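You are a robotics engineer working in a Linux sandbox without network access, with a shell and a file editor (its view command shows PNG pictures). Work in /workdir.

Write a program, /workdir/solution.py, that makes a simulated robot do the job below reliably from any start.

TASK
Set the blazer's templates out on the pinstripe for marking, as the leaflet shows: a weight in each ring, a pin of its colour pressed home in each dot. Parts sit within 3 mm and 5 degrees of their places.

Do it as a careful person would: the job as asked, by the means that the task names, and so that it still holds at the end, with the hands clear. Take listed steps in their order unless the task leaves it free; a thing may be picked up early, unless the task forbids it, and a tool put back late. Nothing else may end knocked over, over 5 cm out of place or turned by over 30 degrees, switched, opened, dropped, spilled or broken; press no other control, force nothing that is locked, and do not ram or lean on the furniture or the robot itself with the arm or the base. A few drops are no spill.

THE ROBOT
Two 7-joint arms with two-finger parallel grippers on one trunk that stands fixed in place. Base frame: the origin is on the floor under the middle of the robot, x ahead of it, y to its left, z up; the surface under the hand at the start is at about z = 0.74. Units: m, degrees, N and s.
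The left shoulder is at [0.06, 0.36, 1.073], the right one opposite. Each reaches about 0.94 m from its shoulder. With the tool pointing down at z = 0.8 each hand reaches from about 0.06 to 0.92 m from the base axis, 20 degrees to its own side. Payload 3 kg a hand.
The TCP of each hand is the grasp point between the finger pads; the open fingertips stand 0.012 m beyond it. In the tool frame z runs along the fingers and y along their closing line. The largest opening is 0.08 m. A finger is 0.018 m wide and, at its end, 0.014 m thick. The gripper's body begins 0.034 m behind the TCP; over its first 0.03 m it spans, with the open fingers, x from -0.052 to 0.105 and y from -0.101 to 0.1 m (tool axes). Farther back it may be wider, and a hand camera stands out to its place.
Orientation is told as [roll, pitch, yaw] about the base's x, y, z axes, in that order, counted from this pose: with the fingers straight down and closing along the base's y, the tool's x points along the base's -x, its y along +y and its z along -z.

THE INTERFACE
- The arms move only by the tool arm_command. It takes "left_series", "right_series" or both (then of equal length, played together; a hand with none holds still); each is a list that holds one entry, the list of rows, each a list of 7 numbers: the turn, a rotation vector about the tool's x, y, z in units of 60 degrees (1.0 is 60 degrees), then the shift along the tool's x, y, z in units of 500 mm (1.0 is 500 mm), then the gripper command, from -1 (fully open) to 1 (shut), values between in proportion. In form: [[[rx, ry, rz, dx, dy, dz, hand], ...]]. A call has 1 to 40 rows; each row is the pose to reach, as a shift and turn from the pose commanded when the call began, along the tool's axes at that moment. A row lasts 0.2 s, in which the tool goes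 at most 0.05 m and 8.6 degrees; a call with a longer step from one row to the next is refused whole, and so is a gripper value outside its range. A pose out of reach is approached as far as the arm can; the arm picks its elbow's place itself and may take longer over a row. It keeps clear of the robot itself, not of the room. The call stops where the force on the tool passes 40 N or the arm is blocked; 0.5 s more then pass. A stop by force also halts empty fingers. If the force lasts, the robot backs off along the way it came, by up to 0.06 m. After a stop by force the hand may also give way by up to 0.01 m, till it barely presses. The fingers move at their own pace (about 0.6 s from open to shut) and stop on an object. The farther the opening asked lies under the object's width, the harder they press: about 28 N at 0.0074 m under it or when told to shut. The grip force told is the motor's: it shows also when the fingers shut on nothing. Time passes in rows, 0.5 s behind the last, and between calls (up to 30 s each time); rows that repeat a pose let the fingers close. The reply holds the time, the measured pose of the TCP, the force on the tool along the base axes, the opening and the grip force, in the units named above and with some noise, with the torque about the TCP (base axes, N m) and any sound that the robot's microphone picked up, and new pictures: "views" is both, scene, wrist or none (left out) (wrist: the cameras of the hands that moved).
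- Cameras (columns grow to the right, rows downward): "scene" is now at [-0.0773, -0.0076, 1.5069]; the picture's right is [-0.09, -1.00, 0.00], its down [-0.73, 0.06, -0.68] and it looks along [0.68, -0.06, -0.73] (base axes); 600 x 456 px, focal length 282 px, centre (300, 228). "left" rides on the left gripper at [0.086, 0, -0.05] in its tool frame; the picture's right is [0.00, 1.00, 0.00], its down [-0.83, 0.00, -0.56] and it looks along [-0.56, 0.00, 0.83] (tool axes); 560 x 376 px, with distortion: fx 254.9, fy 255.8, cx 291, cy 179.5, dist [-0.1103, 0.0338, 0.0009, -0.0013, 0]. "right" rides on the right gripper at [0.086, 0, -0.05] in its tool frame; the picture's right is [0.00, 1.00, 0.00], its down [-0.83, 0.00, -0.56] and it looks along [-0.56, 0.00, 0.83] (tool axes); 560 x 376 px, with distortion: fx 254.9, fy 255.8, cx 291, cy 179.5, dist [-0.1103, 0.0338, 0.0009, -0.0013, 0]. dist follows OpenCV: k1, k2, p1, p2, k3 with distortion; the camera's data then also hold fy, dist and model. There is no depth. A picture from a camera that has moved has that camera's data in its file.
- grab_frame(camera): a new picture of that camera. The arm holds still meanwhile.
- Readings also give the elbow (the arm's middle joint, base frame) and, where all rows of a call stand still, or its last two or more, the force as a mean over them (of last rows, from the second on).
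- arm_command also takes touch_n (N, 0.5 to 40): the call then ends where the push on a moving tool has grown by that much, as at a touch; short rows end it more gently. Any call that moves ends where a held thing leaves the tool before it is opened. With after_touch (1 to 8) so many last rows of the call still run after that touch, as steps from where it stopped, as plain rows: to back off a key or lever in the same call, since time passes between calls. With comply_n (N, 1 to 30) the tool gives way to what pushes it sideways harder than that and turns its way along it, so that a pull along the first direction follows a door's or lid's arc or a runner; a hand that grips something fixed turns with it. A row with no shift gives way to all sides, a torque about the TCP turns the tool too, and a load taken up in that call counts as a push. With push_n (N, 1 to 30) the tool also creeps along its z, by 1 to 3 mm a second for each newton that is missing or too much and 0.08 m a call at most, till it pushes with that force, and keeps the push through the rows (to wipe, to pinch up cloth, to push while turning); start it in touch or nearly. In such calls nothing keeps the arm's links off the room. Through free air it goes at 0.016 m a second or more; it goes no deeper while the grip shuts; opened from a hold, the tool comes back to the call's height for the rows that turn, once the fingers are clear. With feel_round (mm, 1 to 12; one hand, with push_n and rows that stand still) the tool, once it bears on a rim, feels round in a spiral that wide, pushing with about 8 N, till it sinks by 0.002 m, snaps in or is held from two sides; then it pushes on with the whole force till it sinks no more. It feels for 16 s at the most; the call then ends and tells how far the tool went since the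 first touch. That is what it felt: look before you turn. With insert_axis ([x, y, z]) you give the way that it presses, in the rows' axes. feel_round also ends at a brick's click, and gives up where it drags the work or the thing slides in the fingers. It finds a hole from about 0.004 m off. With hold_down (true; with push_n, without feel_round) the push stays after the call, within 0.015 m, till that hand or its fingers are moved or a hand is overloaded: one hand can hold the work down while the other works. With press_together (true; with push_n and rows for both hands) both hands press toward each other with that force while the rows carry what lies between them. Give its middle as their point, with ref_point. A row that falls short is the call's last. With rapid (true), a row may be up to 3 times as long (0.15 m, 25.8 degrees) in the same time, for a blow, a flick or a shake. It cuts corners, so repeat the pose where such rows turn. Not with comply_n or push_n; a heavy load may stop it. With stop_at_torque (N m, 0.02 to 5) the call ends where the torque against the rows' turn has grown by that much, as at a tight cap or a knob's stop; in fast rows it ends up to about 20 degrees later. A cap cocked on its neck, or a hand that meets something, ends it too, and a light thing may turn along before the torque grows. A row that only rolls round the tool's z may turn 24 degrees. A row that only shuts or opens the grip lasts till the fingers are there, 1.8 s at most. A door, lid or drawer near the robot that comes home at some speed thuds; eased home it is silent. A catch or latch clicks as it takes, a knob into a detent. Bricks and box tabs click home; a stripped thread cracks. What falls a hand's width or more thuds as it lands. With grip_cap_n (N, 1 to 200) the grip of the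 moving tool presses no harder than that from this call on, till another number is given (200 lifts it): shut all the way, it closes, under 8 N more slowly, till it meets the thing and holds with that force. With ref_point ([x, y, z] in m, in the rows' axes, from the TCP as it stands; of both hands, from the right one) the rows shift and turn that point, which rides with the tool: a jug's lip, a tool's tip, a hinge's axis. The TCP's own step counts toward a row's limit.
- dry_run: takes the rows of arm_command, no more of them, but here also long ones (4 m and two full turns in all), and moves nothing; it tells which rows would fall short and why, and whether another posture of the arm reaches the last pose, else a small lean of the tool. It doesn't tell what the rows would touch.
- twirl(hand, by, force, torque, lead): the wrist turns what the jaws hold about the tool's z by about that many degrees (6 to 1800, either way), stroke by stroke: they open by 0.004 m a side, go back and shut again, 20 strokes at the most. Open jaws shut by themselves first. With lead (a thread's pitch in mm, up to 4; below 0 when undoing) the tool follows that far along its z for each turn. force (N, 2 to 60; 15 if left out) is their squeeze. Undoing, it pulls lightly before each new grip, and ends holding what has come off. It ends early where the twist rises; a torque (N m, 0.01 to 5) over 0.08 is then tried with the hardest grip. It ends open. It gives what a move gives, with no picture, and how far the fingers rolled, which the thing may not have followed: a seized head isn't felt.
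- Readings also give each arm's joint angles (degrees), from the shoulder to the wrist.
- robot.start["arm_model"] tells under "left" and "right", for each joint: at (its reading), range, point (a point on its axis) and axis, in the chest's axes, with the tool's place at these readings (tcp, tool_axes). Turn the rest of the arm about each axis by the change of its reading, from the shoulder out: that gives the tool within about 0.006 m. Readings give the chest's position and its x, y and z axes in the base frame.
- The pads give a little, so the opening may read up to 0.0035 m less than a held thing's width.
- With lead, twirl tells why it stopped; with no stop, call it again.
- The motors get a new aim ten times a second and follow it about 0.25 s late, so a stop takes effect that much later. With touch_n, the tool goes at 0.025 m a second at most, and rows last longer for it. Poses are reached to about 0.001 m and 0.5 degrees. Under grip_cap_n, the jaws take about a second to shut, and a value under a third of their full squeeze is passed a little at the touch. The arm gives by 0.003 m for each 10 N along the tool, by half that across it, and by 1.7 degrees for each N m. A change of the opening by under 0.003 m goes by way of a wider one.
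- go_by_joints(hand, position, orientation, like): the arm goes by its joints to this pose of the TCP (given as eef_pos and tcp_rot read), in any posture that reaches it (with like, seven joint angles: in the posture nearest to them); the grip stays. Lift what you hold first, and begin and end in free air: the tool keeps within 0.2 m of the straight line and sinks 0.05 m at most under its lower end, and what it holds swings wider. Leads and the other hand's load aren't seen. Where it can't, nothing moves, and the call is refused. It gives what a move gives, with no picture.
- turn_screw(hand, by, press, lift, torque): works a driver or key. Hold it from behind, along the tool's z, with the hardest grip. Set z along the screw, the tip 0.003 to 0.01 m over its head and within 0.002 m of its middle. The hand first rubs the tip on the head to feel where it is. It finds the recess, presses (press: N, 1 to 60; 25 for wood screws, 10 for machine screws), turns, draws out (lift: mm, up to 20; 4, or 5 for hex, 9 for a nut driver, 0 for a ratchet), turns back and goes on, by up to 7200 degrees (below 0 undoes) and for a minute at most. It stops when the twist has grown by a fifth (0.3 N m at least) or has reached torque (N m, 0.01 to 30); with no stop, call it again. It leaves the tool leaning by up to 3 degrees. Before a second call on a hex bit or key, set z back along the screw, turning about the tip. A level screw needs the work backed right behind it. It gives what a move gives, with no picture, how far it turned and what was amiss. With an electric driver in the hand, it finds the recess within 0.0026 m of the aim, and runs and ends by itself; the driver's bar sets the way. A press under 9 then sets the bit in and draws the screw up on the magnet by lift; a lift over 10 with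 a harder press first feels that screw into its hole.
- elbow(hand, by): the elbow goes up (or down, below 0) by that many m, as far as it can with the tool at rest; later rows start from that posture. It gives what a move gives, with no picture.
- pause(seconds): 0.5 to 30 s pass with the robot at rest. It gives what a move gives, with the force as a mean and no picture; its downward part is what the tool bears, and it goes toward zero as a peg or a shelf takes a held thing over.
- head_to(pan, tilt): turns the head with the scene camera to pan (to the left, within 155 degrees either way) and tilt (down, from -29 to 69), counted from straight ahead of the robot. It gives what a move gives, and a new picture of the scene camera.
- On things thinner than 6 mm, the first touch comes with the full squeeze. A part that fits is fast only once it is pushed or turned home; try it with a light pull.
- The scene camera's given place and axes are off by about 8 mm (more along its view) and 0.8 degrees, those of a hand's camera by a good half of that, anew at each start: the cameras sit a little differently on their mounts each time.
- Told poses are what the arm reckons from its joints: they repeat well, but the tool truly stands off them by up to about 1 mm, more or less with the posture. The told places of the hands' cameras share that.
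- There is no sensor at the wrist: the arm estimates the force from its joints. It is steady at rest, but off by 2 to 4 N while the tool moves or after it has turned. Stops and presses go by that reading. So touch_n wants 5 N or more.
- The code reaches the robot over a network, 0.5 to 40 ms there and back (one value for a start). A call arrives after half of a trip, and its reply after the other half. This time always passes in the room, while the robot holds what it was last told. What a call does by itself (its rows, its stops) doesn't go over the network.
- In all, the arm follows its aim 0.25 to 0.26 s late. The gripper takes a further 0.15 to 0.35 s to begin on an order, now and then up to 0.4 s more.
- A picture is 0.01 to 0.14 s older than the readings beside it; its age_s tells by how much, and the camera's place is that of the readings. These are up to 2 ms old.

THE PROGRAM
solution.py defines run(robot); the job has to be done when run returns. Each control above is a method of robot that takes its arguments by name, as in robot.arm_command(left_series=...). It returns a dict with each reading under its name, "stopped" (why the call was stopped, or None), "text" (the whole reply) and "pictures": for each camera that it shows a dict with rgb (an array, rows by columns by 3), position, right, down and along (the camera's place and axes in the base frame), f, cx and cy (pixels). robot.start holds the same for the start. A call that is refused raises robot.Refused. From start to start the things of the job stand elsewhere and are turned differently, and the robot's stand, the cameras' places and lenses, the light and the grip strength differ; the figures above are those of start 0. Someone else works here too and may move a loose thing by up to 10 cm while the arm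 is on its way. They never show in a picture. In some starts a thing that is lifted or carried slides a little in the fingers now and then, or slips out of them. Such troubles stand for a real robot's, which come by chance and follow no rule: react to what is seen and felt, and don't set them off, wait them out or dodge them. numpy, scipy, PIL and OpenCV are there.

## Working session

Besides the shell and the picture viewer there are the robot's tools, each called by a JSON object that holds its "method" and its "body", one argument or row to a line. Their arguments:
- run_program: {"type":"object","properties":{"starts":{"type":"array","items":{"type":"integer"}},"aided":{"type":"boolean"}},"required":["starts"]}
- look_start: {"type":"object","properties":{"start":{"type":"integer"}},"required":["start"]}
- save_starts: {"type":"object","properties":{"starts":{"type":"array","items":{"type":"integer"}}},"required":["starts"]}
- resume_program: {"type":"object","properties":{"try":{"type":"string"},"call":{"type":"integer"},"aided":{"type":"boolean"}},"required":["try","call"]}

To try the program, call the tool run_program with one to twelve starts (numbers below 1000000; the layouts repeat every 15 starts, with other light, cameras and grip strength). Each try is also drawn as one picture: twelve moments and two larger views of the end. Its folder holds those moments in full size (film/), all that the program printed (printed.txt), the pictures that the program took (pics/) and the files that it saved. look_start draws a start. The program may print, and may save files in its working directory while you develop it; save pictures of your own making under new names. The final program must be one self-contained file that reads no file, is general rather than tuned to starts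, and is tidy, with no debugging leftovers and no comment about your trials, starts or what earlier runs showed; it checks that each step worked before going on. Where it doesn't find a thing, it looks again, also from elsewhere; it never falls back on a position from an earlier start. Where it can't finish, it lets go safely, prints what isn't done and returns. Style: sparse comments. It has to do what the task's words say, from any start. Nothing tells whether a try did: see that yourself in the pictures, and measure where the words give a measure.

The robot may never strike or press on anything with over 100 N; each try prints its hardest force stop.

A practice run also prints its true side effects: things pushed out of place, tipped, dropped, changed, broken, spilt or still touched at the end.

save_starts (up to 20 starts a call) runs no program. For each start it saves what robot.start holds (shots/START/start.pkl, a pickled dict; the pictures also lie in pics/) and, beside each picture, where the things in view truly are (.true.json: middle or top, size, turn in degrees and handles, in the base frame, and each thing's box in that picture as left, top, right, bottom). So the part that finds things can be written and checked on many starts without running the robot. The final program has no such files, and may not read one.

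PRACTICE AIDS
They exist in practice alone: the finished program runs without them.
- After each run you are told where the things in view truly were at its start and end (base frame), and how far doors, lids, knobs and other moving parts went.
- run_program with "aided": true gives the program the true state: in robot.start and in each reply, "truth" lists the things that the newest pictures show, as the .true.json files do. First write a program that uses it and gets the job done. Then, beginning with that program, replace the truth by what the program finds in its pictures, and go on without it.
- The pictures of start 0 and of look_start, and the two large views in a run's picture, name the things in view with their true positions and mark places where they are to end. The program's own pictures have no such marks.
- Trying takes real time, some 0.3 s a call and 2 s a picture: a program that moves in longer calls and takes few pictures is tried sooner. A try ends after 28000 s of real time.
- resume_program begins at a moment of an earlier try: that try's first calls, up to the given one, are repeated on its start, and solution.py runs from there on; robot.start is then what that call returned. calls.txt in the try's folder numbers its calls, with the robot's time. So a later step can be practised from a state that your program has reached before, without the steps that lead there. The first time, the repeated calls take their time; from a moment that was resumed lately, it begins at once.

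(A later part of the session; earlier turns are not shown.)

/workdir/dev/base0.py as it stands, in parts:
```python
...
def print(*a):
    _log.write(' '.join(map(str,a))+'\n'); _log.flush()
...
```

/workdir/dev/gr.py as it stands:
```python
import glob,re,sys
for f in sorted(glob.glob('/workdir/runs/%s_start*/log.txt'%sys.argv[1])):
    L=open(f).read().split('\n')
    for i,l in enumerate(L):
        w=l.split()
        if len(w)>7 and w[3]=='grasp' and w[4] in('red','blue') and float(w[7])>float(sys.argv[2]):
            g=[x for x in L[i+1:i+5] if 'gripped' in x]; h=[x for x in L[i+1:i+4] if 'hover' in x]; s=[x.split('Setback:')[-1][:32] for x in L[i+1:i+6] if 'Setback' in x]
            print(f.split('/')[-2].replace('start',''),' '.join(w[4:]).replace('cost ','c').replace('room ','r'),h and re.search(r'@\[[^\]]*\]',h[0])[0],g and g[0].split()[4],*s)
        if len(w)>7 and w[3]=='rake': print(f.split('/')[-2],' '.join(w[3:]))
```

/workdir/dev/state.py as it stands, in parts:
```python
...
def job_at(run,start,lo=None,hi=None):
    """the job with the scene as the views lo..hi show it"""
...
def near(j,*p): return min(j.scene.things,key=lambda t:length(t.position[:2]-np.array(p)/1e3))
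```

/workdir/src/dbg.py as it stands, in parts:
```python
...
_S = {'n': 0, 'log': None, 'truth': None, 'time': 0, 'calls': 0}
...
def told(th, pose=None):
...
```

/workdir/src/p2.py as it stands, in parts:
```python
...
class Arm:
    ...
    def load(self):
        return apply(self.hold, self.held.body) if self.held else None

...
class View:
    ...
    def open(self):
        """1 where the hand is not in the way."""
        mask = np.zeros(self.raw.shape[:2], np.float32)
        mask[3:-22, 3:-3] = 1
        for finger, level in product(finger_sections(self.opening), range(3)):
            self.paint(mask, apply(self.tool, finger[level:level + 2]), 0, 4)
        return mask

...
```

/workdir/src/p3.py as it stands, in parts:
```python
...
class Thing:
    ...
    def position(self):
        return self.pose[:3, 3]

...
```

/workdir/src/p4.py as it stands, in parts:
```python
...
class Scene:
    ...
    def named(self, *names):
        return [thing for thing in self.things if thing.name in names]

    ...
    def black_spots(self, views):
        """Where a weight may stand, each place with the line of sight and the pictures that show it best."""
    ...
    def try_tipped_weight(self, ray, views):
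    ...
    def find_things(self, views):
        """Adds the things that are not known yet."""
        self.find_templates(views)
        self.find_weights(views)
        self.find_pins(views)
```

```bash
cd /workdir && sed -n 207,262p runs/020_start9/log.txt | cut -c1-210 | sed 's/"up.*"v"/../' ; echo; sed -n 28,34p runs/020_start69/log.txt | cut -c1-260;  sed -n 67,72p runs/020_start69/log.txt | cut -c1-260; sed -n 93,98p runs/020_start69/log.txt | cut -c1-260
```

```text
 1796 c961 v144 gripped 0.0377 [-0.5 -0.5 -1.7] [-0.23 -0.39  0.05]
 1810 c971 v145 TRIAL {"pts": [[-5.0, -19.2, 8.0], [-2.1, -5.5, 8.5], [2.8, 18.0, 9.3]], "w": 50.4, "f": 10.0, "up": [0.174, 0.0, -0.985], "cost": 4.439666080980682, "at": [0.39383869702317825, 0.11965295261138
 1810 c971 v145 grasp red left cost 8.8 room 24.8 w 34 yaw -37 lean 0 False 
 1815 c974 v146 hover share 0.97 [ 0.66 -0.58  0.  ] @[395 120 745] t91 ERR [ 1.1 -0.3 -0.5] y180 t90
 1824 c978 v146 gripped 0.0116 [-0.7  0.  -0.5] [ 0.04 -0.01  0.26]
 1842 c988 v147 TRIAL {"pts": [[13.0, -12.9, 7.3], [1.7, -4.6, 7.3], [-17.7, 9.5, 7.3]], "w": 33.6, "f": 4.0, "up": [0.0, 0.0, -1.0], "cost": 6.684429065743945, "at": [0.40144589957907395, 0.12016046850566756, 
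 1842 c988 v147 grasp red left cost 10.2 room 26.0 w 41 yaw 127 lean 10 False 
 1852 c991 v148 hover share 1.00 [-0.14 -0.56  0.  ] @[ 398 -120  745] t91 ERR [-0.5 -0.1 -0.7] y-179 t90
 1860 c995 v148 gripped 0.0238 [-0.1  0.  -0.5] [ 0.03 -0.01  0.19]
 1876 c1005 v149 TRIAL {"pts": [[-15.0, 20.0, 6.2], [-6.9, 8.6, 7.6], [6.9, -10.8, 10.0]], "w": 40.6, "f": 4.0, "up": [0.174, 0.0, -0.985], "cost": 10.073523345314513, "at": [0.40467415340275437, -0.11950989524
 1876 c1005 v149 grasp red left cost 10.0 room 25.8 w 50 yaw -118 lean 0 False 
 1884 c1008 v150 hover share 1.00 [-0.29  0.13  0.  ] @[ 394 -123  745] t91 ERR [-0.5 -0.6 -0.5] y-180 t90
 1891 c1012 v150 gripped 0.0371 [-0.8 -1.1 -0.3] [-0.08 -0.1   0.15]
 1911 c1023 v151 TRIAL {"pts": [[-5.0, -19.0, 7.3], [-0.7, -5.7, 7.3], [6.7, 17.1, 7.3]], "w": 50.0, "f": 10.0, "up": [0.0, 0.0, -1.0], "cost": 4.723224374131698, "at": [0.4007438442590899, -0.12383574955783885
 1911 c1023 v151 grasp blue right cost 26.6 room 2.6 w 42 yaw -168 lean 0 False 
 1922 c1027 v152 hover share 0.75 [0.23 0.97 0.  ] @[ 738 -230  747] t94 ERR [0.4 1.1 1.2] y4 t90
 1930 c1031 v152 gripped 0.0252 [-1.3 -0.3 -0.2] [-0.14 -0.37 -0.48]
 1955 c1043 v153 TRIAL {"pts": [[7.0, 18.6, 8.5], [1.3, 5.8, 9.3], [-8.5, -16.1, 10.7]], "w": 42.1, "f": 10.0, "up": [0.0, 0.0, -1.0], "cost": 13.494544257046622, "at": [0.7342343697376301, -0.2250060196715672,
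 1955 c1043 v153 grasp blue right cost 8.5 room 15.5 w 43 yaw 107 lean 10 False 
 1964 c1046 v154 hover share 0.90 [-0.63  0.77  0.  ] @[392 124 746] t89 ERR [-0.8 -0.1 -0.4] y3 t90
 1971 c1050 v154 gripped 0.0374 [ 0.7 -0.2  1.3] [ 0.19 -0.06 -0.01]
 1992 c1062 v155 TRIAL {"pts": [[5.0, -19.2, 8.0], [2.1, -5.5, 8.5], [-2.8, 18.0, 9.3]], "w": 43.4, "f": 10.0, "up": [-0.174, 0.0, -0.985], "cost": 4.431787474931319, "at": [0.3858540061662419, 0.12280185830498
 1992 c1062 v155 grasp blue right cost 11.7 room 26.0 w 34 yaw 50 lean 20 False 
 1996 c1065 v156 hover share 0.95 [-0.42  0.08  0.  ] @[ 384 -124  746] t88 ERR [-0.9  0.   0.3] y2 t90
 2003 c1069 v156 gripped 0.0238 [-1.4  0.3 -0.2] [-0.24  0.22  0.03]
 2023 c1080 v157 TRIAL {"pts": [[-14.5, -20.0, 5.4], [-6.7, -8.6, 8.0], [6.7, 10.8, 12.5]], "w": 33.6, "f": 10.0, "up": [0.342, 0.0, -0.94], "cost": 13.705760612361171, "at": [0.3775963496655484, -0.12342035444
 2023 c1080 v157 grasp blue right cost 9.2 room 21.9 w 50 yaw 26 lean 10 False 
 2029 c1083 v158 hover share 1.00 [-0.74  0.22  0.  ] @[381 115 746] t91 ERR [-1.   0.1  0.1] y-1 t90
 2036 c1087 v158 gripped 0.0377 [ 2.  -0.8  0.1] [ 0.41 -0.75  0.09]
 2059 c1101 v159 TRIAL {"pts": [[-1.0, -19.0, 8.5], [3.3, -5.7, 8.0], [10.6, 17.1, 7.1]], "w": 50.0, "f": 4.0, "up": [-0.174, 0.0, -0.985], "cost": 5.710446871434547, "at": [0.3768275991596631, 0.11987963137929
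 2059 c1101 v159 grasp blue right cost 9.5 room 13.4 w 31 yaw 162 lean 20 False 
 2064 c1104 v160 hover share 0.90 [-0.11 -0.24  0.  ] @[ 385 -119  746] t90 ERR [-0.8 -0.2 -0.1] y-2 t90
 2072 c1108 v160 gripped 0.0119 [0.  0.7 0.5] [-0.25  0.17 -0.31]
 2092 c1120 v161 TRIAL {"pts": [[23.2, -8.0, 18.9], [10.7, -3.7, 14.3], [-10.7, 3.7, 6.3]], "w": 30.8, "f": 4.0, "up": [0.342, 0.0, -0.94], "cost": 5.946113363357059, "at": [0.3783031424282896, -0.1189524888752
 2092 c1120 v161 grasp blue right cost 7.8 room 13.9 w 30 yaw 163 lean 0 False 
 2098 c1123 v162 hover share 0.90 [ 0.59 -0.32  0.  ] @[388 120 746] t89 ERR [ 0.3 -0.8  0. ] y-0 t90
 2106 c1127 v162 gripped 0.0116 [ 0.7 -1.3  1.1] [ 0.11  0.1  -0.11]
 2128 c1138 v163 TRIAL {"pts": [[28.7, -8.5, 7.6], [15.4, -4.2, 7.4], [-7.4, 3.2, 7.2]], "w": 29.9, "f": 4.0, "up": [0.0, 0.0, -1.0], "cost": 2.821107266435986, "at": [0.3806649374266682, 0.12044472850828676, 0
 2128 c1138 v163 grasp blue right cost 9.3 room 12.9 w 21 yaw 161 lean 30 False 
 2133 c1141 v164 hover share 0.85 [-0.35 -0.21  0.  ] @[ 384 -120  746] t90 ERR [-0.3 -0.3 -0.2] y-2 t90
 2140 c1145 v164 gripped 0.0116 [ 1.1  1.4 -0.8] [-0.23  0.07 -0.11]
 2156 c1155 v165 TRIAL {"pts": [[11.5, -6.6, 18.5], [0.0, -2.3, 11.8], [-19.7, 5.1, 0.3]], "w": 21.0, "f": 10.0, "up": [0.5, 0.0, -0.866], "cost": 8.014124763729834, "at": [0.37701247881752353, -0.1201336981166
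 2156 c1155 v165 grasp blue right cost 7.9 room 26.0 w 30 yaw 140 lean 0 False 
 2162 c1158 v166 hover share 0.82 [-0.42 -0.8   0.  ] @[ 382 -121  746] t91 ERR [-0.5 -0.7 -0.2] y-3 t90
 2170 c1162 v166 gripped 0.0232 [ 0.3  1.6 -0.5] [0.21 0.18 0.21]
 2189 c1173 v167 TRIAL {"pts": [[19.3, -17.4, 7.0], [8.9, -8.0, 7.1], [-8.9, 8.0, 7.5]], "w": 30.0, "f": 10.0, "up": [0.0, 0.0, -1.0], "cost": 6.2, "at": [0.37591195857965715, -0.12038481352395335, 0.7457919575
 2189 c1173 v167 grasp blue right cost 10.7 room 26.0 w 50 yaw 147 lean 10 False 
 2195 c1176 v168 hover share 0.75 [-0.78  0.66  0.  ] @[ 382 -116  746] t90 ERR [-0.8  0.4 -0.3] y4 t90
 2202 c1180 v168 gripped 0.0368 [ 0.   1.3 -0.8] [-0.39 -0.09  0.46]
 2207 c1183 v168    >> stopped in row 3 (right hand): the held thing left the tool; the commanded pose is now the measured one
 2207 c1183 v168 SETBACK the right arm was stopped: stopped in row 3 (right hand): the held thing left the tool; the commanded pose is now the measured one
 2262 c1217 v179 scene 12 12 cuf[ 487 -490] fla[508 389] lap[ 611 -327] col[607 251] wei[ 902 -246] wei[375  11] wei[782 358] wei[776 176] red[ 604 -410] red[ 802 -329] blu[ 400 -123] blu[ 726 -458]
 2262 c1217 v179 TRIAL {"pts": [[-1.0, -19.0, 8.6], [-5.3, -5.7, 7.9], [-12.6, 17.1, 6.6]], "w": 50.0, "f": 10.0, "up": [0.174, 0.0, -0.985], "cost": 7.695254525542751, "at": [0.3774245633765255, -0.12043040227
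 2262 c1217 v179 grasp blue right cost 28.0 room 13.2 w 33 yaw -52 lean 30 False 
 2279 c1221 v180 hover share 0.97 [-0.21  0.37  0.  ] @[ 404 -125  746] t88 ERR [0.4 0.3 0.3] y-179 t90
 2287 c1225 v180 gripped 0.0116 [1.1 0.4 2.3] [ 0.35  0.   -0.09]

  263 c143 v35 grasp red left cost 33.3 room 2.7 w 39 yaw -26 lean 0 False 
  274 c148 v36 hover share 1.00 [-0.1   0.84  0.  ] @[780  26 747] t91 ERR [0.1 0.3 1.3] y-1 t90
  281 c152 v36 gripped 0.0248 [-0.9 -0.2 -1. ] [-0.62 -0.34 -0.11]
  296 c159 v36    >> stopped in row 3 (left hand): the force on the tool passed its limit at 43 N (the readings are from after the stop); the commanded pose is now the measured one
  303 c164 v37 TRIAL {"pts": [[-17.0, -22.5, 9.3], [-10.0, -10.4, 9.7], [2.0, 10.4, 10.3]], "w": 38.8, "f": 10.0, "up": [0.0, 0.0, -1.0], "cost": 13.499864924290847, "at": [0.7796067232792563, 0.03242853176030341, 0.7472129488596875], "v": 35, "open": 0.0248, 
  303 c164 v37 grasp red left cost 16.5 room 9.2 w 46 yaw -63 lean 18 False 
  310 c168 v38 hover share 1.00 [-0.52 -0.31  0.  ] @[400  11 747] t90 ERR [-0.5  0.3  0.6] y180 t90
  573 c324 v53 grasp red left cost 12.4 room 9.3 w 42 yaw -48 lean 18 False 
  580 c328 v54 hover share 1.00 [0.21 0.5  0.  ] @[387   1 747] t90 ERR [-0.1 -0.   0.5] y0 t90
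  589 c332 v54 gripped 0.0115 [-0.9  0.3 -0.3] [0.05 0.46 0.38]
  601 c339 v54    >> stopped in row 4 (left hand): the force on the tool passed its limit at 44 N (the readings are from after the stop); the commanded pose is now the measured one
  608 c344 v55 TRIAL {"pts": [[-8.9, 15.0, 12.7], [0.0, 4.6, 9.9], [15.3, -13.2, 5.1]], "w": 42.0, "f": 10.0, "up": [-0.309, 0.0, -0.951], "cost": 12.86368604674729, "at": [0.37969684150941, 0.0005297262926695492, 0.7466276346626626], "v": 53, "open": 0.0115, 
  608 c344 v55 grasp red left cost 16.3 room 1.9 w 38 yaw -29 lean 10 False 
  812 c457 v74 TRIAL {"pts": [[16.6, 10.0, 21.2], [5.5, 4.3, 14.9], [-13.5, -5.5, 4.0]], "w": 31.5, "f": 10.0, "up": [0.5, 0.0, -0.866], "cost": 9.6878302661604, "at": [0.37762897708698207, 0.060047067176521404, 0.746592056756603], "v": 72, "open": 0.0115, "re
  812 c457 v74 grasp red left cost 11.7 room 5.9 w 37 yaw -138 lean 18 False 
  820 c461 v75 hover share 1.00 [ 0.39 -0.03  0.  ] @[387  60 747] t91 ERR [ 0.2 -0.2  0.7] y0 t90
  828 c465 v75    >> stopped in row 1 (left hand): the held thing left the tool; the commanded pose is now the measured one
  829 c467 v75 gripped 0.0115 [ 0.  -0.3 -1. ] [-0.08  0.02  1.06]
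  848 c478 v76 TRIAL {"pts": [[18.3, 17.4, 3.8], [8.4, 8.0, 7.1], [-8.4, -8.0, 12.8]], "w": 37.0, "f": 10.0, "up": [-0.309, 0.0, -0.951], "cost": 10.973891683679803, "at": [0.379785659247494, 0.05980627008871526, 0.7466490375095313], "v": 74, "open": 0.0115, "
```

View /workdir/runs/020_start9/film/11_2339s.png

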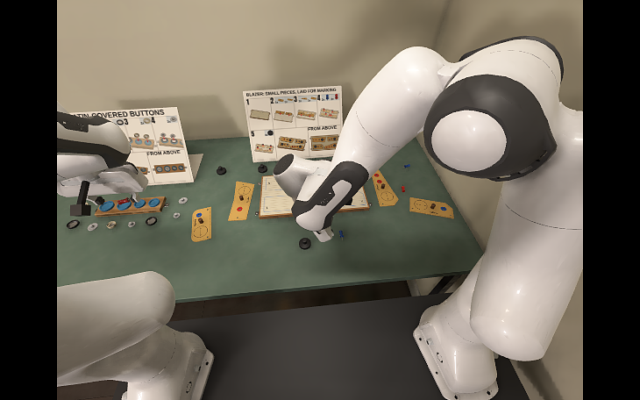

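```bash
cd /workdir && cat > dev/vs.py <<'E'
import pickle,cv2,sys,numpy as np
run=sys.argv[1]; ims=[]
for n in sys.argv[2:]:
    d=pickle.load(open('/workdir/runs/%s/v%03d.pkl'%(run,int(n)),'rb'))
    im=cv2.imdecode(d['pic']['rgb'],1)[...,::-1].copy()
    cv2.putText(im,'%s %s'%(n,d['name']),(5,15),0,0.5,(0,255,255),1); ims.append(im)
    print(n,[(t['name'],np.round(np.array(t['centre'])*1e3),t['tilt']) for t in d['truth'] or [] if 'red' in t['name']][:3])
while len(ims)%2: ims.append(ims[0]*0)
cv2.imwrite('/workdir/m.png',np.vstack([np.hstack(ims[i:i+2]) for i in range(0,len(ims),2)]))
E
python dev/vs.py 020_start9 150 151 175 179; grep -n "" runs/020_start9/calls.txt | sed -n 1010,1028p | cut -c1-200
```

```text
150 [('red marking pin', array([ 394., -122.,  746.]), 90)]
151 [('red marking pin', array([359.,  94., 816.]), 87)]
175 [('red marking pin', array([ 807., -328.,  746.]), 90), ('red marking pin', array([556.,  -8., 960.]), 86)]
179 [('red marking pin', array([395., 126., 958.]), 85)]
1010:1010 1886.8 s arm_command
1011:1011 1889.1 s arm_command
1012:1012 1890.6 s arm_command
1013:1013 1893.7 s arm_command
1014:1014 1894.9 s arm_command
1015:1015 1898.6 s arm_command
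1016:1016 1899.9 s arm_command
1017:1017 1901.2 s arm_command
1018:1018 1903.8 s arm_command
1019:1019 1904.7 s arm_command
1020:1020 1906.8 s arm_command
1021:1021 1908.2 s arm_command
1022:1022 1910.0 s go_by_joints
1023:1023 1910.7 s arm_command
1024:1024 1914.9 s go_by_joints
1025:1025 1919.8 s go_by_joints
1026:1026 1921.0 s arm_command
1027:1027 1921.7 s arm_command
1028:1028 1923.0 s arm_command
```

View /workdir/m.png

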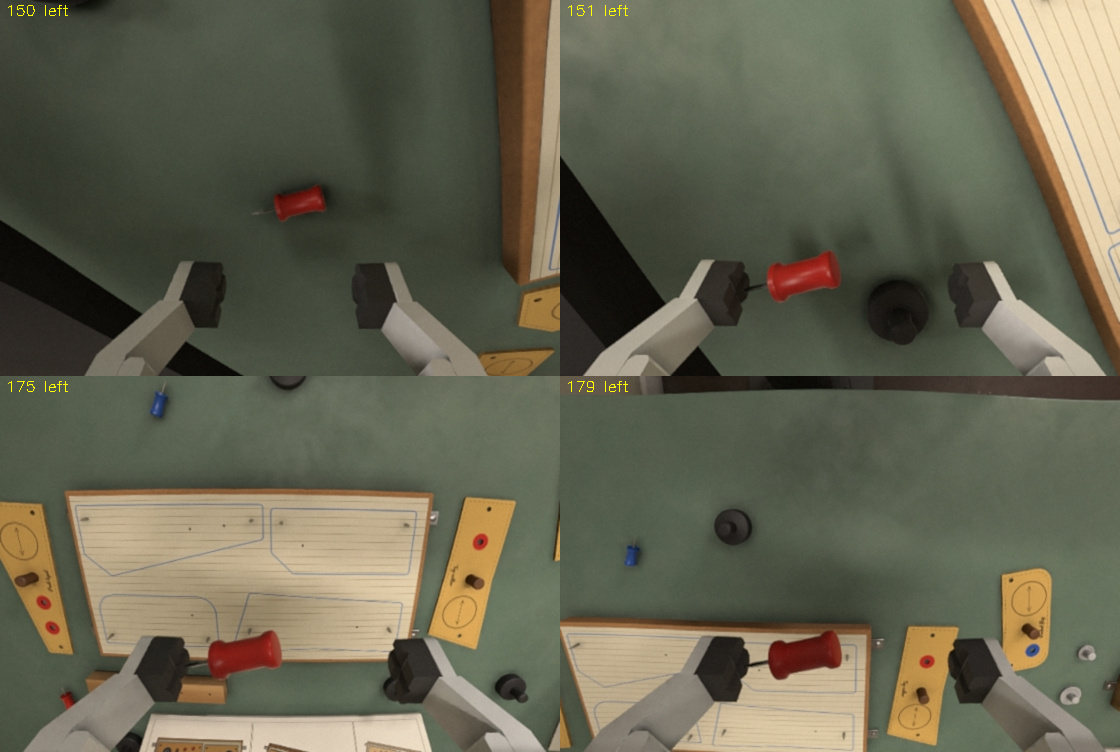

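```bash
cd /workdir/dev && cat > tr2.py <<'E'
import sys; sys.argv=['',"020"]
from tr import *
for t in T:
    p=np.array(t['pts']); t['ends']=abs(p[0][1]+p[2][1])<5 and t['skew']>50
    r=t.get('res',''); t['k']='ok' if r=='ok' else 'miss' if 'missed' in r else 'slip' if 'held' in r else 'other'
    t['deep']=t['mid'][2]
def tab(name,S): print('%-34s n=%3d'%(name,len(S)),dict(collections.Counter(t['k'] for t in S if t['k']!='ok')), 'opens',dict(collections.Counter(int(round(t['open']*1e3/4)*4) for t in S if t.get('open'))))
for ends in (False,True):
  for f in (4,10):
    for lo,hi in ((0,15),(15,27),(27,33),(33,45),(45,57),(57,69),(69,75),(75,91)):
        S=[t for t in T if t['ends']==ends and t['f']==f and lo<=t['skew']<hi]
        if S: tab('ends %s f%d skew %d-%d'%(ends,f,lo,hi),S)
E
python tr2.py; cd ..; python dev/gr.py '01[5-9]' 7.5 | cut -c1-170 | head -70
```

```text
328 Counter({'ok': 297, 'the fingers missed the blue pin': 10, 'the fingers missed the red pin': 9, 'the blue pin did not come up': 2, 'the left arm was stopped: stopped in row 16 (left hand): the held thin': 2, 'the right arm was stopped: stopped in row 13 (right hand): the held th': 1, 'the left arm was stopped: stopped in row 5 (left hand): the held thing': 1, 'the left arm was stopped: stopped (left hand): the held thing left the': 1, 'the blue pin is no longer where it was': 1, 'the left arm was stopped: stopped in row 9 (left hand): the held thing': 1, 'the left arm was stopped: stopped in row 10 (left hand): the held thin': 1, 'the left arm was stopped: stopped in row 1 (left hand): the held thing': 1, 'the right arm was stopped: stopped in row 3 (right hand): the held thi': 1})
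ends False f4 skew 0-15            n=  5 {'slip': 2} opens {12: 5}
ends False f4 skew 15-27           n= 28 {'slip': 2, 'other': 1} opens {12: 27}
ends False f4 skew 27-33           n= 22 {} opens {12: 22}
ends False f4 skew 33-45           n= 24 {'miss': 4, 'slip': 1} opens {12: 17, 24: 3}
ends False f4 skew 45-57           n= 21 {'miss': 2} opens {12: 6, 24: 13}
ends False f4 skew 57-69           n=  2 {} opens {24: 2}
ends False f10 skew 0-15           n=  7 {} opens {12: 7}
ends False f10 skew 15-27          n= 35 {} opens {12: 35}
ends False f10 skew 27-33          n= 15 {} opens {12: 15}
ends False f10 skew 33-45          n= 24 {'miss': 1} opens {24: 5, 12: 18}
ends False f10 skew 45-57          n= 13 {} opens {12: 3, 24: 10}
ends False f10 skew 57-69          n=  4 {} opens {24: 4}
ends True f4 skew 45-57            n=  1 {} opens {12: 1}
ends True f4 skew 57-69            n= 13 {'miss': 3} opens {36: 6, 12: 4}
ends True f4 skew 69-75            n= 15 {'miss': 1} opens {36: 12, 12: 2}
ends True f4 skew 75-91            n= 36 {'other': 1, 'miss': 3, 'slip': 1} opens {36: 22, 40: 10}
ends True f10 skew 57-69           n= 12 {'slip': 1, 'miss': 2} opens {12: 5, 36: 4, 24: 1}
ends True f10 skew 69-75           n= 19 {'miss': 2, 'other': 1, 'slip': 2} opens {36: 14, 24: 2}
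ends True f10 skew 75-91           n= 32 {'miss': 1} opens {36: 30, 24: 1}
017_19 blue right c8.5 r12.7 w 33 yaw 112 lean 10 False @[ 864 -448  746] 0.0116  the blue cannot be brought ther
017_19 red right c17.3 r3.9 w 50 yaw -119 lean 48 False @[ 889 -394  745] 0.0374
017_30 blue right c10.7 r3.6 w 38 yaw -3 lean 0 False @[ 747 -156  747] 0.0248  the right arm was stopped: stop
017_30 red right c25.2 r0.0 w 50 yaw 9 lean 10 False @[799 -73 746] 0.0377
017_31 blue right c20.9 r0.6 w 38 yaw -7 lean 10 False @[ 805 -125  747] 0.0246
017_31 red left c8.4 r3.6 w 50 yaw -11 lean 10 False @[795 111 746] 0.0378
017_35 red right c10.1 r2.6 w 50 yaw 13 lean 10 False @[796 -34 746] 0.038  the right arm was stopped: stop
017_35 red right c7.9 r3.9 w 32 yaw -10 lean 0 False @[ 739 -202  746] 0.0116
017_36 blue right c10.8 r4.3 w 32 yaw -71 lean 18 False @[ 581 -537  746] 0.0113
017_38 red right c10.0 r3.4 w 50 yaw 3 lean 0 False @[ 732 -173  746] 0.0378
017_38 red right c10.2 r9.4 w 50 yaw 66 lean 18 False @[ 875 -326  746] 0.0381
017_40 blue right c8.5 r3.3 w 24 yaw -75 lean 30 False @[ 504 -214  748] 0.0115
017_40 red right c12.3 r3.5 w 49 yaw -7 lean 10 False @[743 -55 747] 0.0359  the red did not come up.
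017_40 red left c8.1 r3.1 w 50 yaw -13 lean 0 False @[743  61 747] 0.0377
017_40 red right c7.9 r3.4 w 25 yaw -3 lean 0 False @[735 -54 753] 0.0117
017_42 red right c15.8 r0.9 w 50 yaw 12 lean 10 False @[799 -19 747] 0.0378
017_43 red right c9.5 r5.3 w 30 yaw 31 lean 18 False @[ 864 -340  747] 0.0115
017_44 red left c17.9 r2.3 w 31 yaw 16 lean 0 False @[729  39 747] 0.0205
018_32 blue right c10.0 r9.8 w 50 yaw 21 lean 18 False @[ 896 -426  746] 0.0376
018_32 red right c7.9 r4.3 w 50 yaw -4 lean 10 False @[ 792 -208  745] 0.038
018_32 red right c9.7 r2.7 w 17 yaw -62 lean 0 False @[ 604 -300  766] 0.0112
018_34 blue right c7.6 r6.7 w 50 yaw -16 lean 0 False @[773 -48 746] 0.0376
018_34 blue right c9.2 r17.1 w 30 yaw -112 lean 20 False @[ 864 -447  747] 0.0116  the right arm was stopped: drop
018_34 red right c9.2 r4.2 w 50 yaw 3 lean 0 False @[ 503 -126  764] 0.0376
018_34 red right c17.7 r4.2 w 50 yaw -120 lean 48 False @[ 889 -395  746] 0.0372
018_45 blue right c10.8 r4.3 w 38 yaw -10 lean 0 False @[ 748 -157  747] 0.0245
018_45 red right c21.8 r0.2 w 50 yaw 3 lean 10 False @[801 -74 746] 0.0377
018_47 blue right c10.0 r7.2 w 50 yaw 21 lean 18 False @[ 896 -425  747] 0.0377
018_47 red right c7.8 r4.9 w 50 yaw -3 lean 10 False @[ 792 -207  746] 0.0377
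018_48 blue right c8.5 r1.7 w 29 yaw 5 lean 0 False @[619  76 764] 0.0113
018_50 red right c10.0 r2.9 w 50 yaw 12 lean 10 False @[796 -34 746] 0.0378
018_50 red right c7.7 r5.1 w 32 yaw -8 lean 0 False @[ 739 -202  746] 0.0112
018_55 blue right c8.9 r2.5 w 24 yaw -74 lean 30 False @[ 504 -213  747] 0.0115
018_55 red right c12.8 r2.9 w 49 yaw -7 lean 10 False @[743 -54 746] 0.0242  the right arm was stopped: drop
018_55 red left c8.5 r2.7 w 50 yaw -12 lean 0 False @[743  61 746] 0.0379
019_57 blue right c8.6 r3.9 w 31 yaw 3 lean 0 False @[ 606 -157  763] 0.0112
019_57 red right c11.7 r1.7 w 50 yaw 4 lean 10 False @[799 -19 746] 0.0378
019_58 red right c9.7 r5.0 w 30 yaw 31 lean 18 False @[ 864 -340  747] 0.0112
019_59 blue right c10.2 r3.2 w 26 yaw 33 lean 0 False @[607 -24 763] 0.0112
019_59 red left c15.6 r1.0 w 50 yaw -1 lean 0 False @[730  39 746] 0.0372
019_60 blue right c10.9 r3.9 w 38 yaw -9 lean 0 False @[ 747 -157  747] 0.0242
019_60 red right c20.9 r0.3 w 50 yaw 10 lean 10 False @[800 -74 746] 0.0377
019_61 blue right c22.9 r0.9 w 48 yaw -2 lean 10 False @[ 805 -125  746] 0.0248
019_61 red left c8.9 r3.2 w 50 yaw -11 lean 10 False @[794 111 746] 0.0378
019_61 red left c7.6 r4.0 w 24 yaw -29 lean 0 False @[641 103 767] 0.0113
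019_62 blue right c9.9 r6.7 w 50 yaw 33 lean 18 False @[ 898 -424  746] 0.0376
019_62 red right c7.9 r4.7 w 50 yaw -4 lean 10 False @[ 792 -207  747] 0.0378
019_63 blue left c7.9 r1.8 w 29 yaw 3 lean 0 False @[614  77 764] 0.0116
019_63 red left c11.4 r1.4 w 50 yaw -1 lean 10 False @[623  47 763] 0.0376
019_65 red right c14.1 r2.7 w 36 yaw -16 lean 0 False @[730  -7 747] 0.0199  the red pin did not come up.
019_65 red left c15.8 r1.0 w 50 yaw -90 lean 0 False @[529 -12 763] 0.0374
019_65 red right c8.2 r4.2 w 32 yaw -9 lean 0 False @[ 738 -202  747] 0.0113
019_66 blue right c10.7 r3.6 w 32 yaw -70 lean 18 False @[ 581 -537  747] 0.0  the fingers missed the blue pin
019_66 red left c12.3 r3.0 w 50 yaw 6 lean 0 False @[617  87 763] 0.037
019_68 red right c10.0 r3.2 w 50 yaw 9 lean 0 False @[ 731 -172  747] 0.0376
019_68 red right c10.0 r10.1 w 50 yaw 66 lean 18 False @[ 874 -325  746] 0.0377  the right arm was stopped: drop
019_68 red right c18.6 r4.3 w 16 yaw 0 lean 10 False NEEDLE @[ 835 -267  746] 0.0005
019_70 blue right c8.9 r2.4 w 24 yaw -74 lean 30 False @[ 503 -214  747] 0.0115
019_70 red left c8.3 r2.7 w 50 yaw -13 lean 0 False @[743  61 746] 0.0377
019_70 red right c12.9 r3.0 w 49 yaw -7 lean 10 False @[742 -55 747] 0.0118
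```

```bash
cd /workdir && grep -n -B8 -A6 "missed the blue" runs/019_start66/log.txt | cut -c1-230 | head -40; grep -n -B4 -A4 "cost 10.8" runs/017_start36/log.txt | cut -c1-200; cat dev/t17.py; cat dev/state.py
```

```text
85-  623 c352 v95 push 11:1 9:3 7:4 6:5 5:7 2:6 0:7 0:11 0:16 [-0.07 -0.48] [-6.5  2.  15.3]
86-  634 c359 v97 sits blue pin in the flap 2 share 1.00 [-0.13  0.15 -0.21] tilt 0.0 yaw 0.0 @[ 652 -105  766] t0 ERR [0.1 0.8 1.4] t0
87-  634 c359 v97 ===== blue pin in the cuff
88-  648 c367 v99 study 0.9871794871794872 @[ 581 -537  747] t90 ERR [ 0.3 -0.3  0.7] y-0 t90
89-  648 c367 v99 needle (np.float64(1.2176865932325152), np.float64(0.03234366174417889)) @[ 581 -537  747] t90 ERR [ 0.3 -0.3  0.7] y-0 t90
90-  650 c368 v99 grasp blue right cost 10.7 room 3.6 w 32 yaw -70 lean 18 False 
91-  658 c371 v100 hover share 0.88 [-0.68  0.03  0.  ] @[ 581 -537  747] t89 ERR [-0.2 -0.1  1. ] y2 t90
92-  667 c375 v100 gripped 0.0 [-0.8 -0.2  0.2] [ 0.23  0.57 -0.12]
93:  667 c375 v100 SETBACK Setback: the fingers missed the blue pin.
94-  710 c400 v110 scene 12 12 fla[ 661 -143] col[664  51] lap[ 550 -134] cuf[557  71] blu[ 652 -105] wei[779  -6] wei[732 345] wei[890 248] wei[768 202] red[702 -63] red[748  -1] red[ 763 -392]
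95-  710 c400 v110 ===== red pin in the collar
96-  724 c407 v112 study 1.0 @[746   4 747] t91 ERR [-0.7  1.1  1.2] y-180 t90
97-  724 c407 v112 needle (np.float64(1.5361253560611656), np.float64(0.022389826998290282)) @[746   4 747] t91 ERR [-0.7  1.1  1.2] y-180 t90
98-  730 c410 v112 grasp red right cost 6.8 room 5.4 w 50 yaw 10 lean 0 False 
99-  739 c414 v113 hover share 0.95 [-0.66 -0.55  0.  ] @[746   4 747] t91 ERR [-1.1  0.6  1.1] y177 t90
61-  397 c240 v59 sits blue pin in the flap 2 share 1.00 [ 0.2  -0.04 -1.55] tilt 0.0 yaw 0.0 @[ 652 -106  764] t0 ERR [ 0.1 -0.  -0.8] t0
62-  397 c240 v59 ===== blue pin in the cuff
63-  411 c248 v61 study 1.0 @[ 581 -538  746] t89 ERR [ 0.  -0.8  0.4] y-1 t90
64-  411 c248 v61 needle (np.float64(1.0569812607783453), np.float64(0.07361307767375326)) @[ 581 -538  746] t89 ERR [ 0.  -0.8  0.4] y-1 t90
65:  413 c249 v61 grasp blue right cost 10.8 room 4.3 w 32 yaw -71 lean 18 False 
66-  421 c252 v62 hover share 0.93 [-0.17  0.64  0.  ] @[ 581 -537  746] t89 ERR [-0.1 -0.2  0.4] y-0 t90
67-  429 c256 v62 gripped 0.0113 [0.8 0.2 0.8] [-0.46 -0.43 -0.13]
68-  457 c270 v63 ===== blue pin in the cuff
69-  465 c275 v65 study 0.9871794871794872 @[399   0 746] t90 ERR [ 0.4 -0.3 -0.5] y1 t90
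from state import *
j=job_at('019',66,77,100); p=near(j,581,-537); j.scene.refit(p,[j.V[98],j.V[99]]); j.scene.find_needle(p,[j.V[98],j.V[99]])
print(p.middle*1e3,heading(-p.pose[:3,2]),[(t.name,(t.position*1e3).round()) for t in j.scene.things if length(t.position-p.position)<0.15])
g=j.choose_grasp(p,None); h=inverse(g.pose)@p.pose
print('tip,foot,top in tool',apply(h,np.outer([-NEEDLE,0,HEAD],UP))*1e3)
for n in range(100,112): print(n,[(t['centre'],t['yaw'],t['tilt']) for t in j.V[n].truth if 'blue' in t['name'] and t['centre'][1]<-0.4])
from t5 import *
import re
def job_at(run,start,lo=None,hi=None):
    """the job with the scene as the views lo..hi show it"""
    d='/workdir/runs/%s_start%s'%(run,start); r,arms,V,T=load(d); L=open(d+'/log.txt').read().split('\n')
    c=np.mean([np.array(re.findall(r'\[([^\]]*)\]',l)[2].split(),float)/1e3 for l in L if ' cal ' in l],0)
    n0=int([l for l in L if ' scene ' in l][0].split()[2][1:]); D=S.dbg; S.dbg=lambda *a:0
    sc=Scene(frame(c,euler(yaw=-90))); sc.find_furniture([v for v in V if v.n in (1,7) or 12<v.n<=n0])
    sc.find_things([v for v in V if (lo or 1)<=v.n<=(hi or n0)]); S.dbg=D
    j=Job(r); j.arms=[arms['right'],arms['left']]; j.scene=sc; j.stages=leaflet_stages(sc); j.steps=sum(j.stages,[])
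    for a in j.arms:
        a.home[:2, 3] = 0.41, np.clip(a.side * 0.5, sc.low[1] + 0.19, sc.high[1] - 0.12); put(a,a.home)
    for st in j.steps:
        for t in sc.named(st.name):
            if length(t.position-st.goal[:3,3])<0.005: st.thing=t
    j.V={v.n:v for v in V}
    return j
def near(j,*p): return min(j.scene.things,key=lambda t:length(t.position[:2]-np.array(p)/1e3))
```

```bash
cd /workdir/dev && python t17.py; cat > tr3.py <<'E'
import sys; sys.argv=['',"020"]
from tr import *
rows=[]
for t in T:
    p=np.array(t['pts']); ends=abs(p[0][1]+p[2][1])<5 and t['skew']>50
    if not ends and 15<t['skew']<57:
        # depth of the axis at the two places where the pads first touch
        s=np.linspace(0,1,49)[:,None]; ax=p[1]+(p[2]-p[1])*s; ins=ax[abs(ax[:,0])<9+6*np.sin(np.radians(t['skew']))]
        rows.append((max(ins[0,2],ins[-1,2]),t['skew'],t['f'],t['lean'],t['mid'][0],'missed' in t.get('res','')))
R=np.array(rows)
for lo,hi in ((0,8),(8,9.5),(9.5,11),(11,12),(12,20)):
    for a,b in ((15,27),(27,33),(33,45),(45,57)):
        m=(R[:,0]>=lo)&(R[:,0]<hi)&(R[:,1]>=a)&(R[:,1]<b); print('%d/%d'%(R[m,5].sum(),m.sum()),end='\t')
    print('depth',lo,hi)
print(R[R[:,5]>0].round(1))
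E
python tr3.py; cd ..; python dev/vs.py 019_start66 99 100 >/dev/null
```

```text
[ 586.18 -542.37  746.64] 133.8538489477498 [('blue', array([ 578., -534.,  747.]))]
grasp blue right cost 10.8 room 3.5 w 32 yaw -70 lean 18 False 
tip,foot,top in tool [[ 18.54  -9.96   3.81]
 [  6.41  -4.27   7.83]
 [-14.41   5.49  14.73]]
100 [([0.581, -0.537, 0.746], 44.0, 90)]
101 []
102 []
103 [([0.663, -0.588, 0.746], 111.0, 93)]
104 [([0.663, -0.588, 0.746], 111.0, 93)]
105 [([0.663, -0.588, 0.746], 111.0, 93)]
106 [([0.663, -0.588, 0.746], 111.0, 93)]
107 [([0.663, -0.588, 0.746], 111.0, 93)]
108 [([0.663, -0.588, 0.746], 111.0, 93)]
109 [([0.663, -0.588, 0.746], 111.0, 93)]
110 [([0.663, -0.588, 0.746], 111.0, 93)]
111 []
328 Counter({'ok': 297, 'the fingers missed the blue pin': 10, 'the fingers missed the red pin': 9, 'the blue pin did not come up': 2, 'the left arm was stopped: stopped in row 16 (left hand): the held thin': 2, 'the right arm was stopped: stopped in row 13 (right hand): the held th': 1, 'the left arm was stopped: stopped in row 5 (left hand): the held thing': 1, 'the left arm was stopped: stopped (left hand): the held thing left the': 1, 'the blue pin is no longer where it was': 1, 'the left arm was stopped: stopped in row 9 (left hand): the held thing': 1, 'the left arm was stopped: stopped in row 10 (left hand): the held thin': 1, 'the left arm was stopped: stopped in row 1 (left hand): the held thing': 1, 'the right arm was stopped: stopped in row 3 (right hand): the held thi': 1})
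0/12	0/5	2/15	0/8	depth 0 8
0/4	0/3	0/1	0/2	depth 8 9.5
0/11	0/8	3/9	2/10	depth 9.5 11
0/8	0/2	0/7	0/0	depth 11 12
0/28	0/19	0/16	0/14	depth 12 20
[[ 9.7 36.3 10.   9.9  4.   1. ]
 [ 9.7 36.3  4.   9.9  4.   1. ]
 [10.1 53.9  4.   0.  -8.   1. ]
 [ 7.4 41.8  4.   0.   4.   1. ]
 [10.4 36.   4.  19.9 -8.   1. ]
 [10.3 53.9  4.   0.  -8.   1. ]
 [ 7.4 41.8  4.   0.   8.   1. ]]
```

View /workdir/m.png

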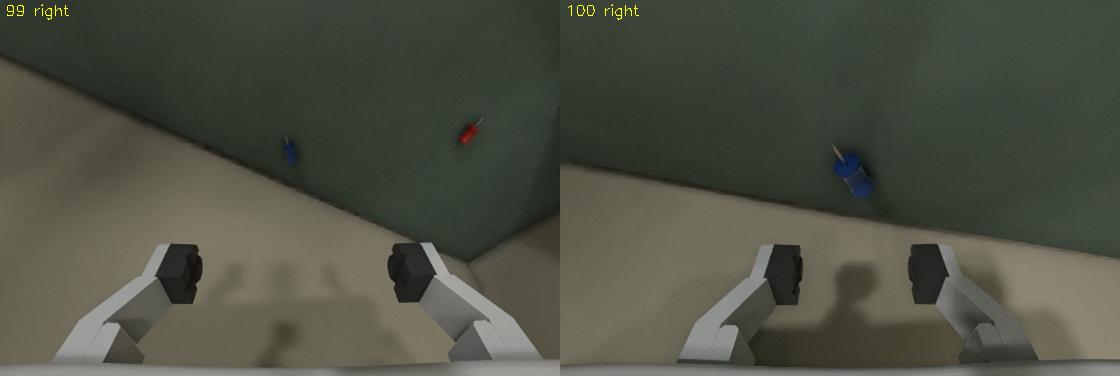

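```bash
cd /workdir; python dev/vs.py 020_start69 34 35 >/dev/null; cp m.png m1.png; python dev/vs.py 020_start84 25 26 >/dev/null; python - <<'E'
import cv2,numpy as np,pickle
cv2.imwrite('m.png',np.vstack([cv2.imread('m1.png'),cv2.imread('m.png')]))
for r,n in (('69',34),('69',35),('69',37),('84',25),('84',26),('84',28)):
    d=pickle.load(open('/workdir/runs/020_start%s/v%03d.pkl'%(r,n),'rb')); print(r,n,[(np.round(np.array(t['centre'])*1e3),t['tilt']) for t in d['truth'] if 'weight' in t['name']])
E
```

```text
69 34 [(array([782., 358., 755.]), 0), (array([776., 176., 755.]), 0), (array([413., -21., 761.]), 90), (array([ 902., -246.,  755.]), 0)]
69 35 [(array([782., 358., 755.]), 0), (array([776., 176., 755.]), 0), (array([413., -21., 761.]), 90), (array([ 902., -246.,  755.]), 0)]
69 37 [(array([782., 358., 755.]), 0), (array([776., 176., 755.]), 0), (array([418., -21., 761.]), 90), (array([ 902., -246.,  755.]), 0)]
84 25 [(array([782., 358., 755.]), 0), (array([776., 176., 755.]), 0), (array([412., -21., 761.]), 90), (array([ 902., -246.,  755.]), 0)]
84 26 [(array([782., 358., 755.]), 0), (array([776., 176., 755.]), 0), (array([412., -21., 761.]), 90), (array([ 902., -246.,  755.]), 0)]
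84 28 [(array([782., 358., 755.]), 0), (array([410.,  21., 761.]), 90), (array([412., -21., 761.]), 90), (array([ 902., -246.,  755.]), 0)]
```

View /workdir/m.png

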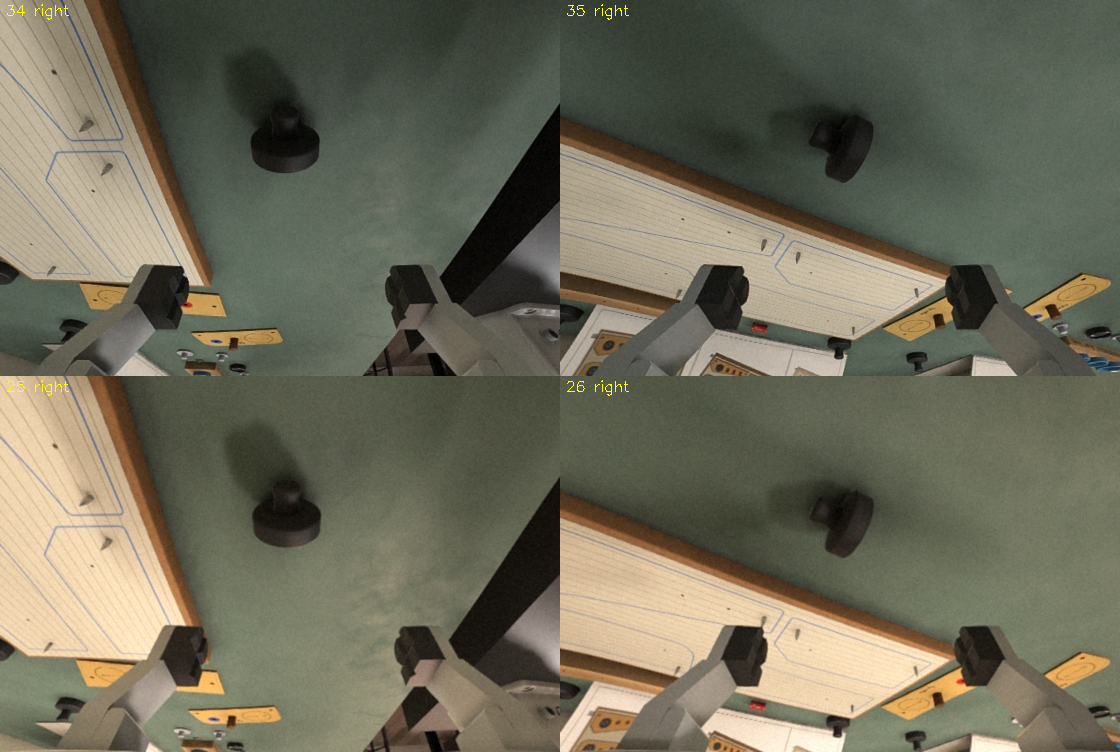

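```bash
cd /workdir/dev; cat > t18.py <<'E'
from state import *
for st,a,b in ((69,31,34),(84,22,25)):
    j=job_at('020',st); sc=j.scene; print([told(t) for t in sc.named('weight')])
    sc.things.remove(near(j,781,96)); S._S['v']=1
    for k in (a,b):
        S._S['truth']=j.V[k].truth
        sc.find_things([j.V[k],j.V[k+1]]); print(k,[told(t) for t in sc.named('weight')])
        w=near(j,410,0)
        if w.position[0]<0.5: sc.things.remove(w)
    S._S['v']=0
E
python t18.py 2>&1 | cut -c1-250
```

```text
['@[781  96 756] t0', '@[776 175 756] t0', '@[ 902 -247  756] t0', '@[783 357 756] t0']
      ->  [0.91 0.97 0.84] @[423  -1 756] t0 ERR [ 0.2 -0.1  0.5] t0
31 ['@[776 175 756] t0 ERR [ 0.1 -0.6  0.5] t0', '@[ 902 -247  756] t0 ERR [-0.2 -0.5  0.5] t0', '@[783 357 756] t0 ERR [ 0.5 -1.   0.5] t0', '@[423  -1 756] t0 ERR [ 0.2 -0.1  0.5] t0']
34 ['@[776 175 756] t0 ERR [ 0.1 -0.6  0.5] t0', '@[ 902 -247  756] t0 ERR [-0.2 -0.5  0.5] t0', '@[783 357 756] t0 ERR [ 0.5 -1.   0.5] t0']
['@[781  97 755] t0 ERR [  4.6 -79.4  -0.1] t0', '@[776 177 755] t0 ERR [-0.3  0.6 -0.1] t0', '@[ 902 -245  755] t0 ERR [ 0.4  0.9 -0.1] t0', '@[782 358 755] t0 ERR [-0.5 -0.  -0.1] t0']
      ->  [0.94 1.   0.91] @[408 -13 755] t0 ERR [-0.1  0.6 -0.1] t0
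22 ['@[776 177 755] t0 ERR [-0.3  0.6 -0.1] t0', '@[ 902 -245  755] t0 ERR [ 0.4  0.9 -0.1] t0', '@[782 358 755] t0 ERR [-0.5 -0.  -0.1] t0', '@[408 -13 755] t0 ERR [-0.1  0.6 -0.1] t0']
25 ['@[776 177 755] t0 ERR [-0.3  0.6 -0.1] t0', '@[ 902 -245  755] t0 ERR [ 0.4  0.9 -0.1] t0', '@[782 358 755] t0 ERR [-0.5 -0.  -0.1] t0']
```

```bash
cd /workdir/dev; cat > t19.py <<'E'
from state import *
ims=[]
for st,b in ((69,34),(84,25)):
    j=job_at('020',st); sc=j.scene
    sc.things.remove(near(j,781,96)); V=[j.V[b],j.V[b+1]]; S._S['truth']=V[0].truth
    for spot,ray,nr in sc.black_spots(V):
        s,w=sc.try_tipped_weight(ray,nr); print(spot*1e3,len(nr),s,w.share,told(w))
    ims.append(np.hstack([v.black*255 for v in V]))
cv2.imwrite('../m.png',np.vstack(ims))
E
python t19.py 2>&1 | cut -c1-250
```

```text
[ WARN:0@17.731] global loadsave.cpp:1063 imwrite_ Unsupported depth image for selected encoder is fallbacked to CV_8U.
```

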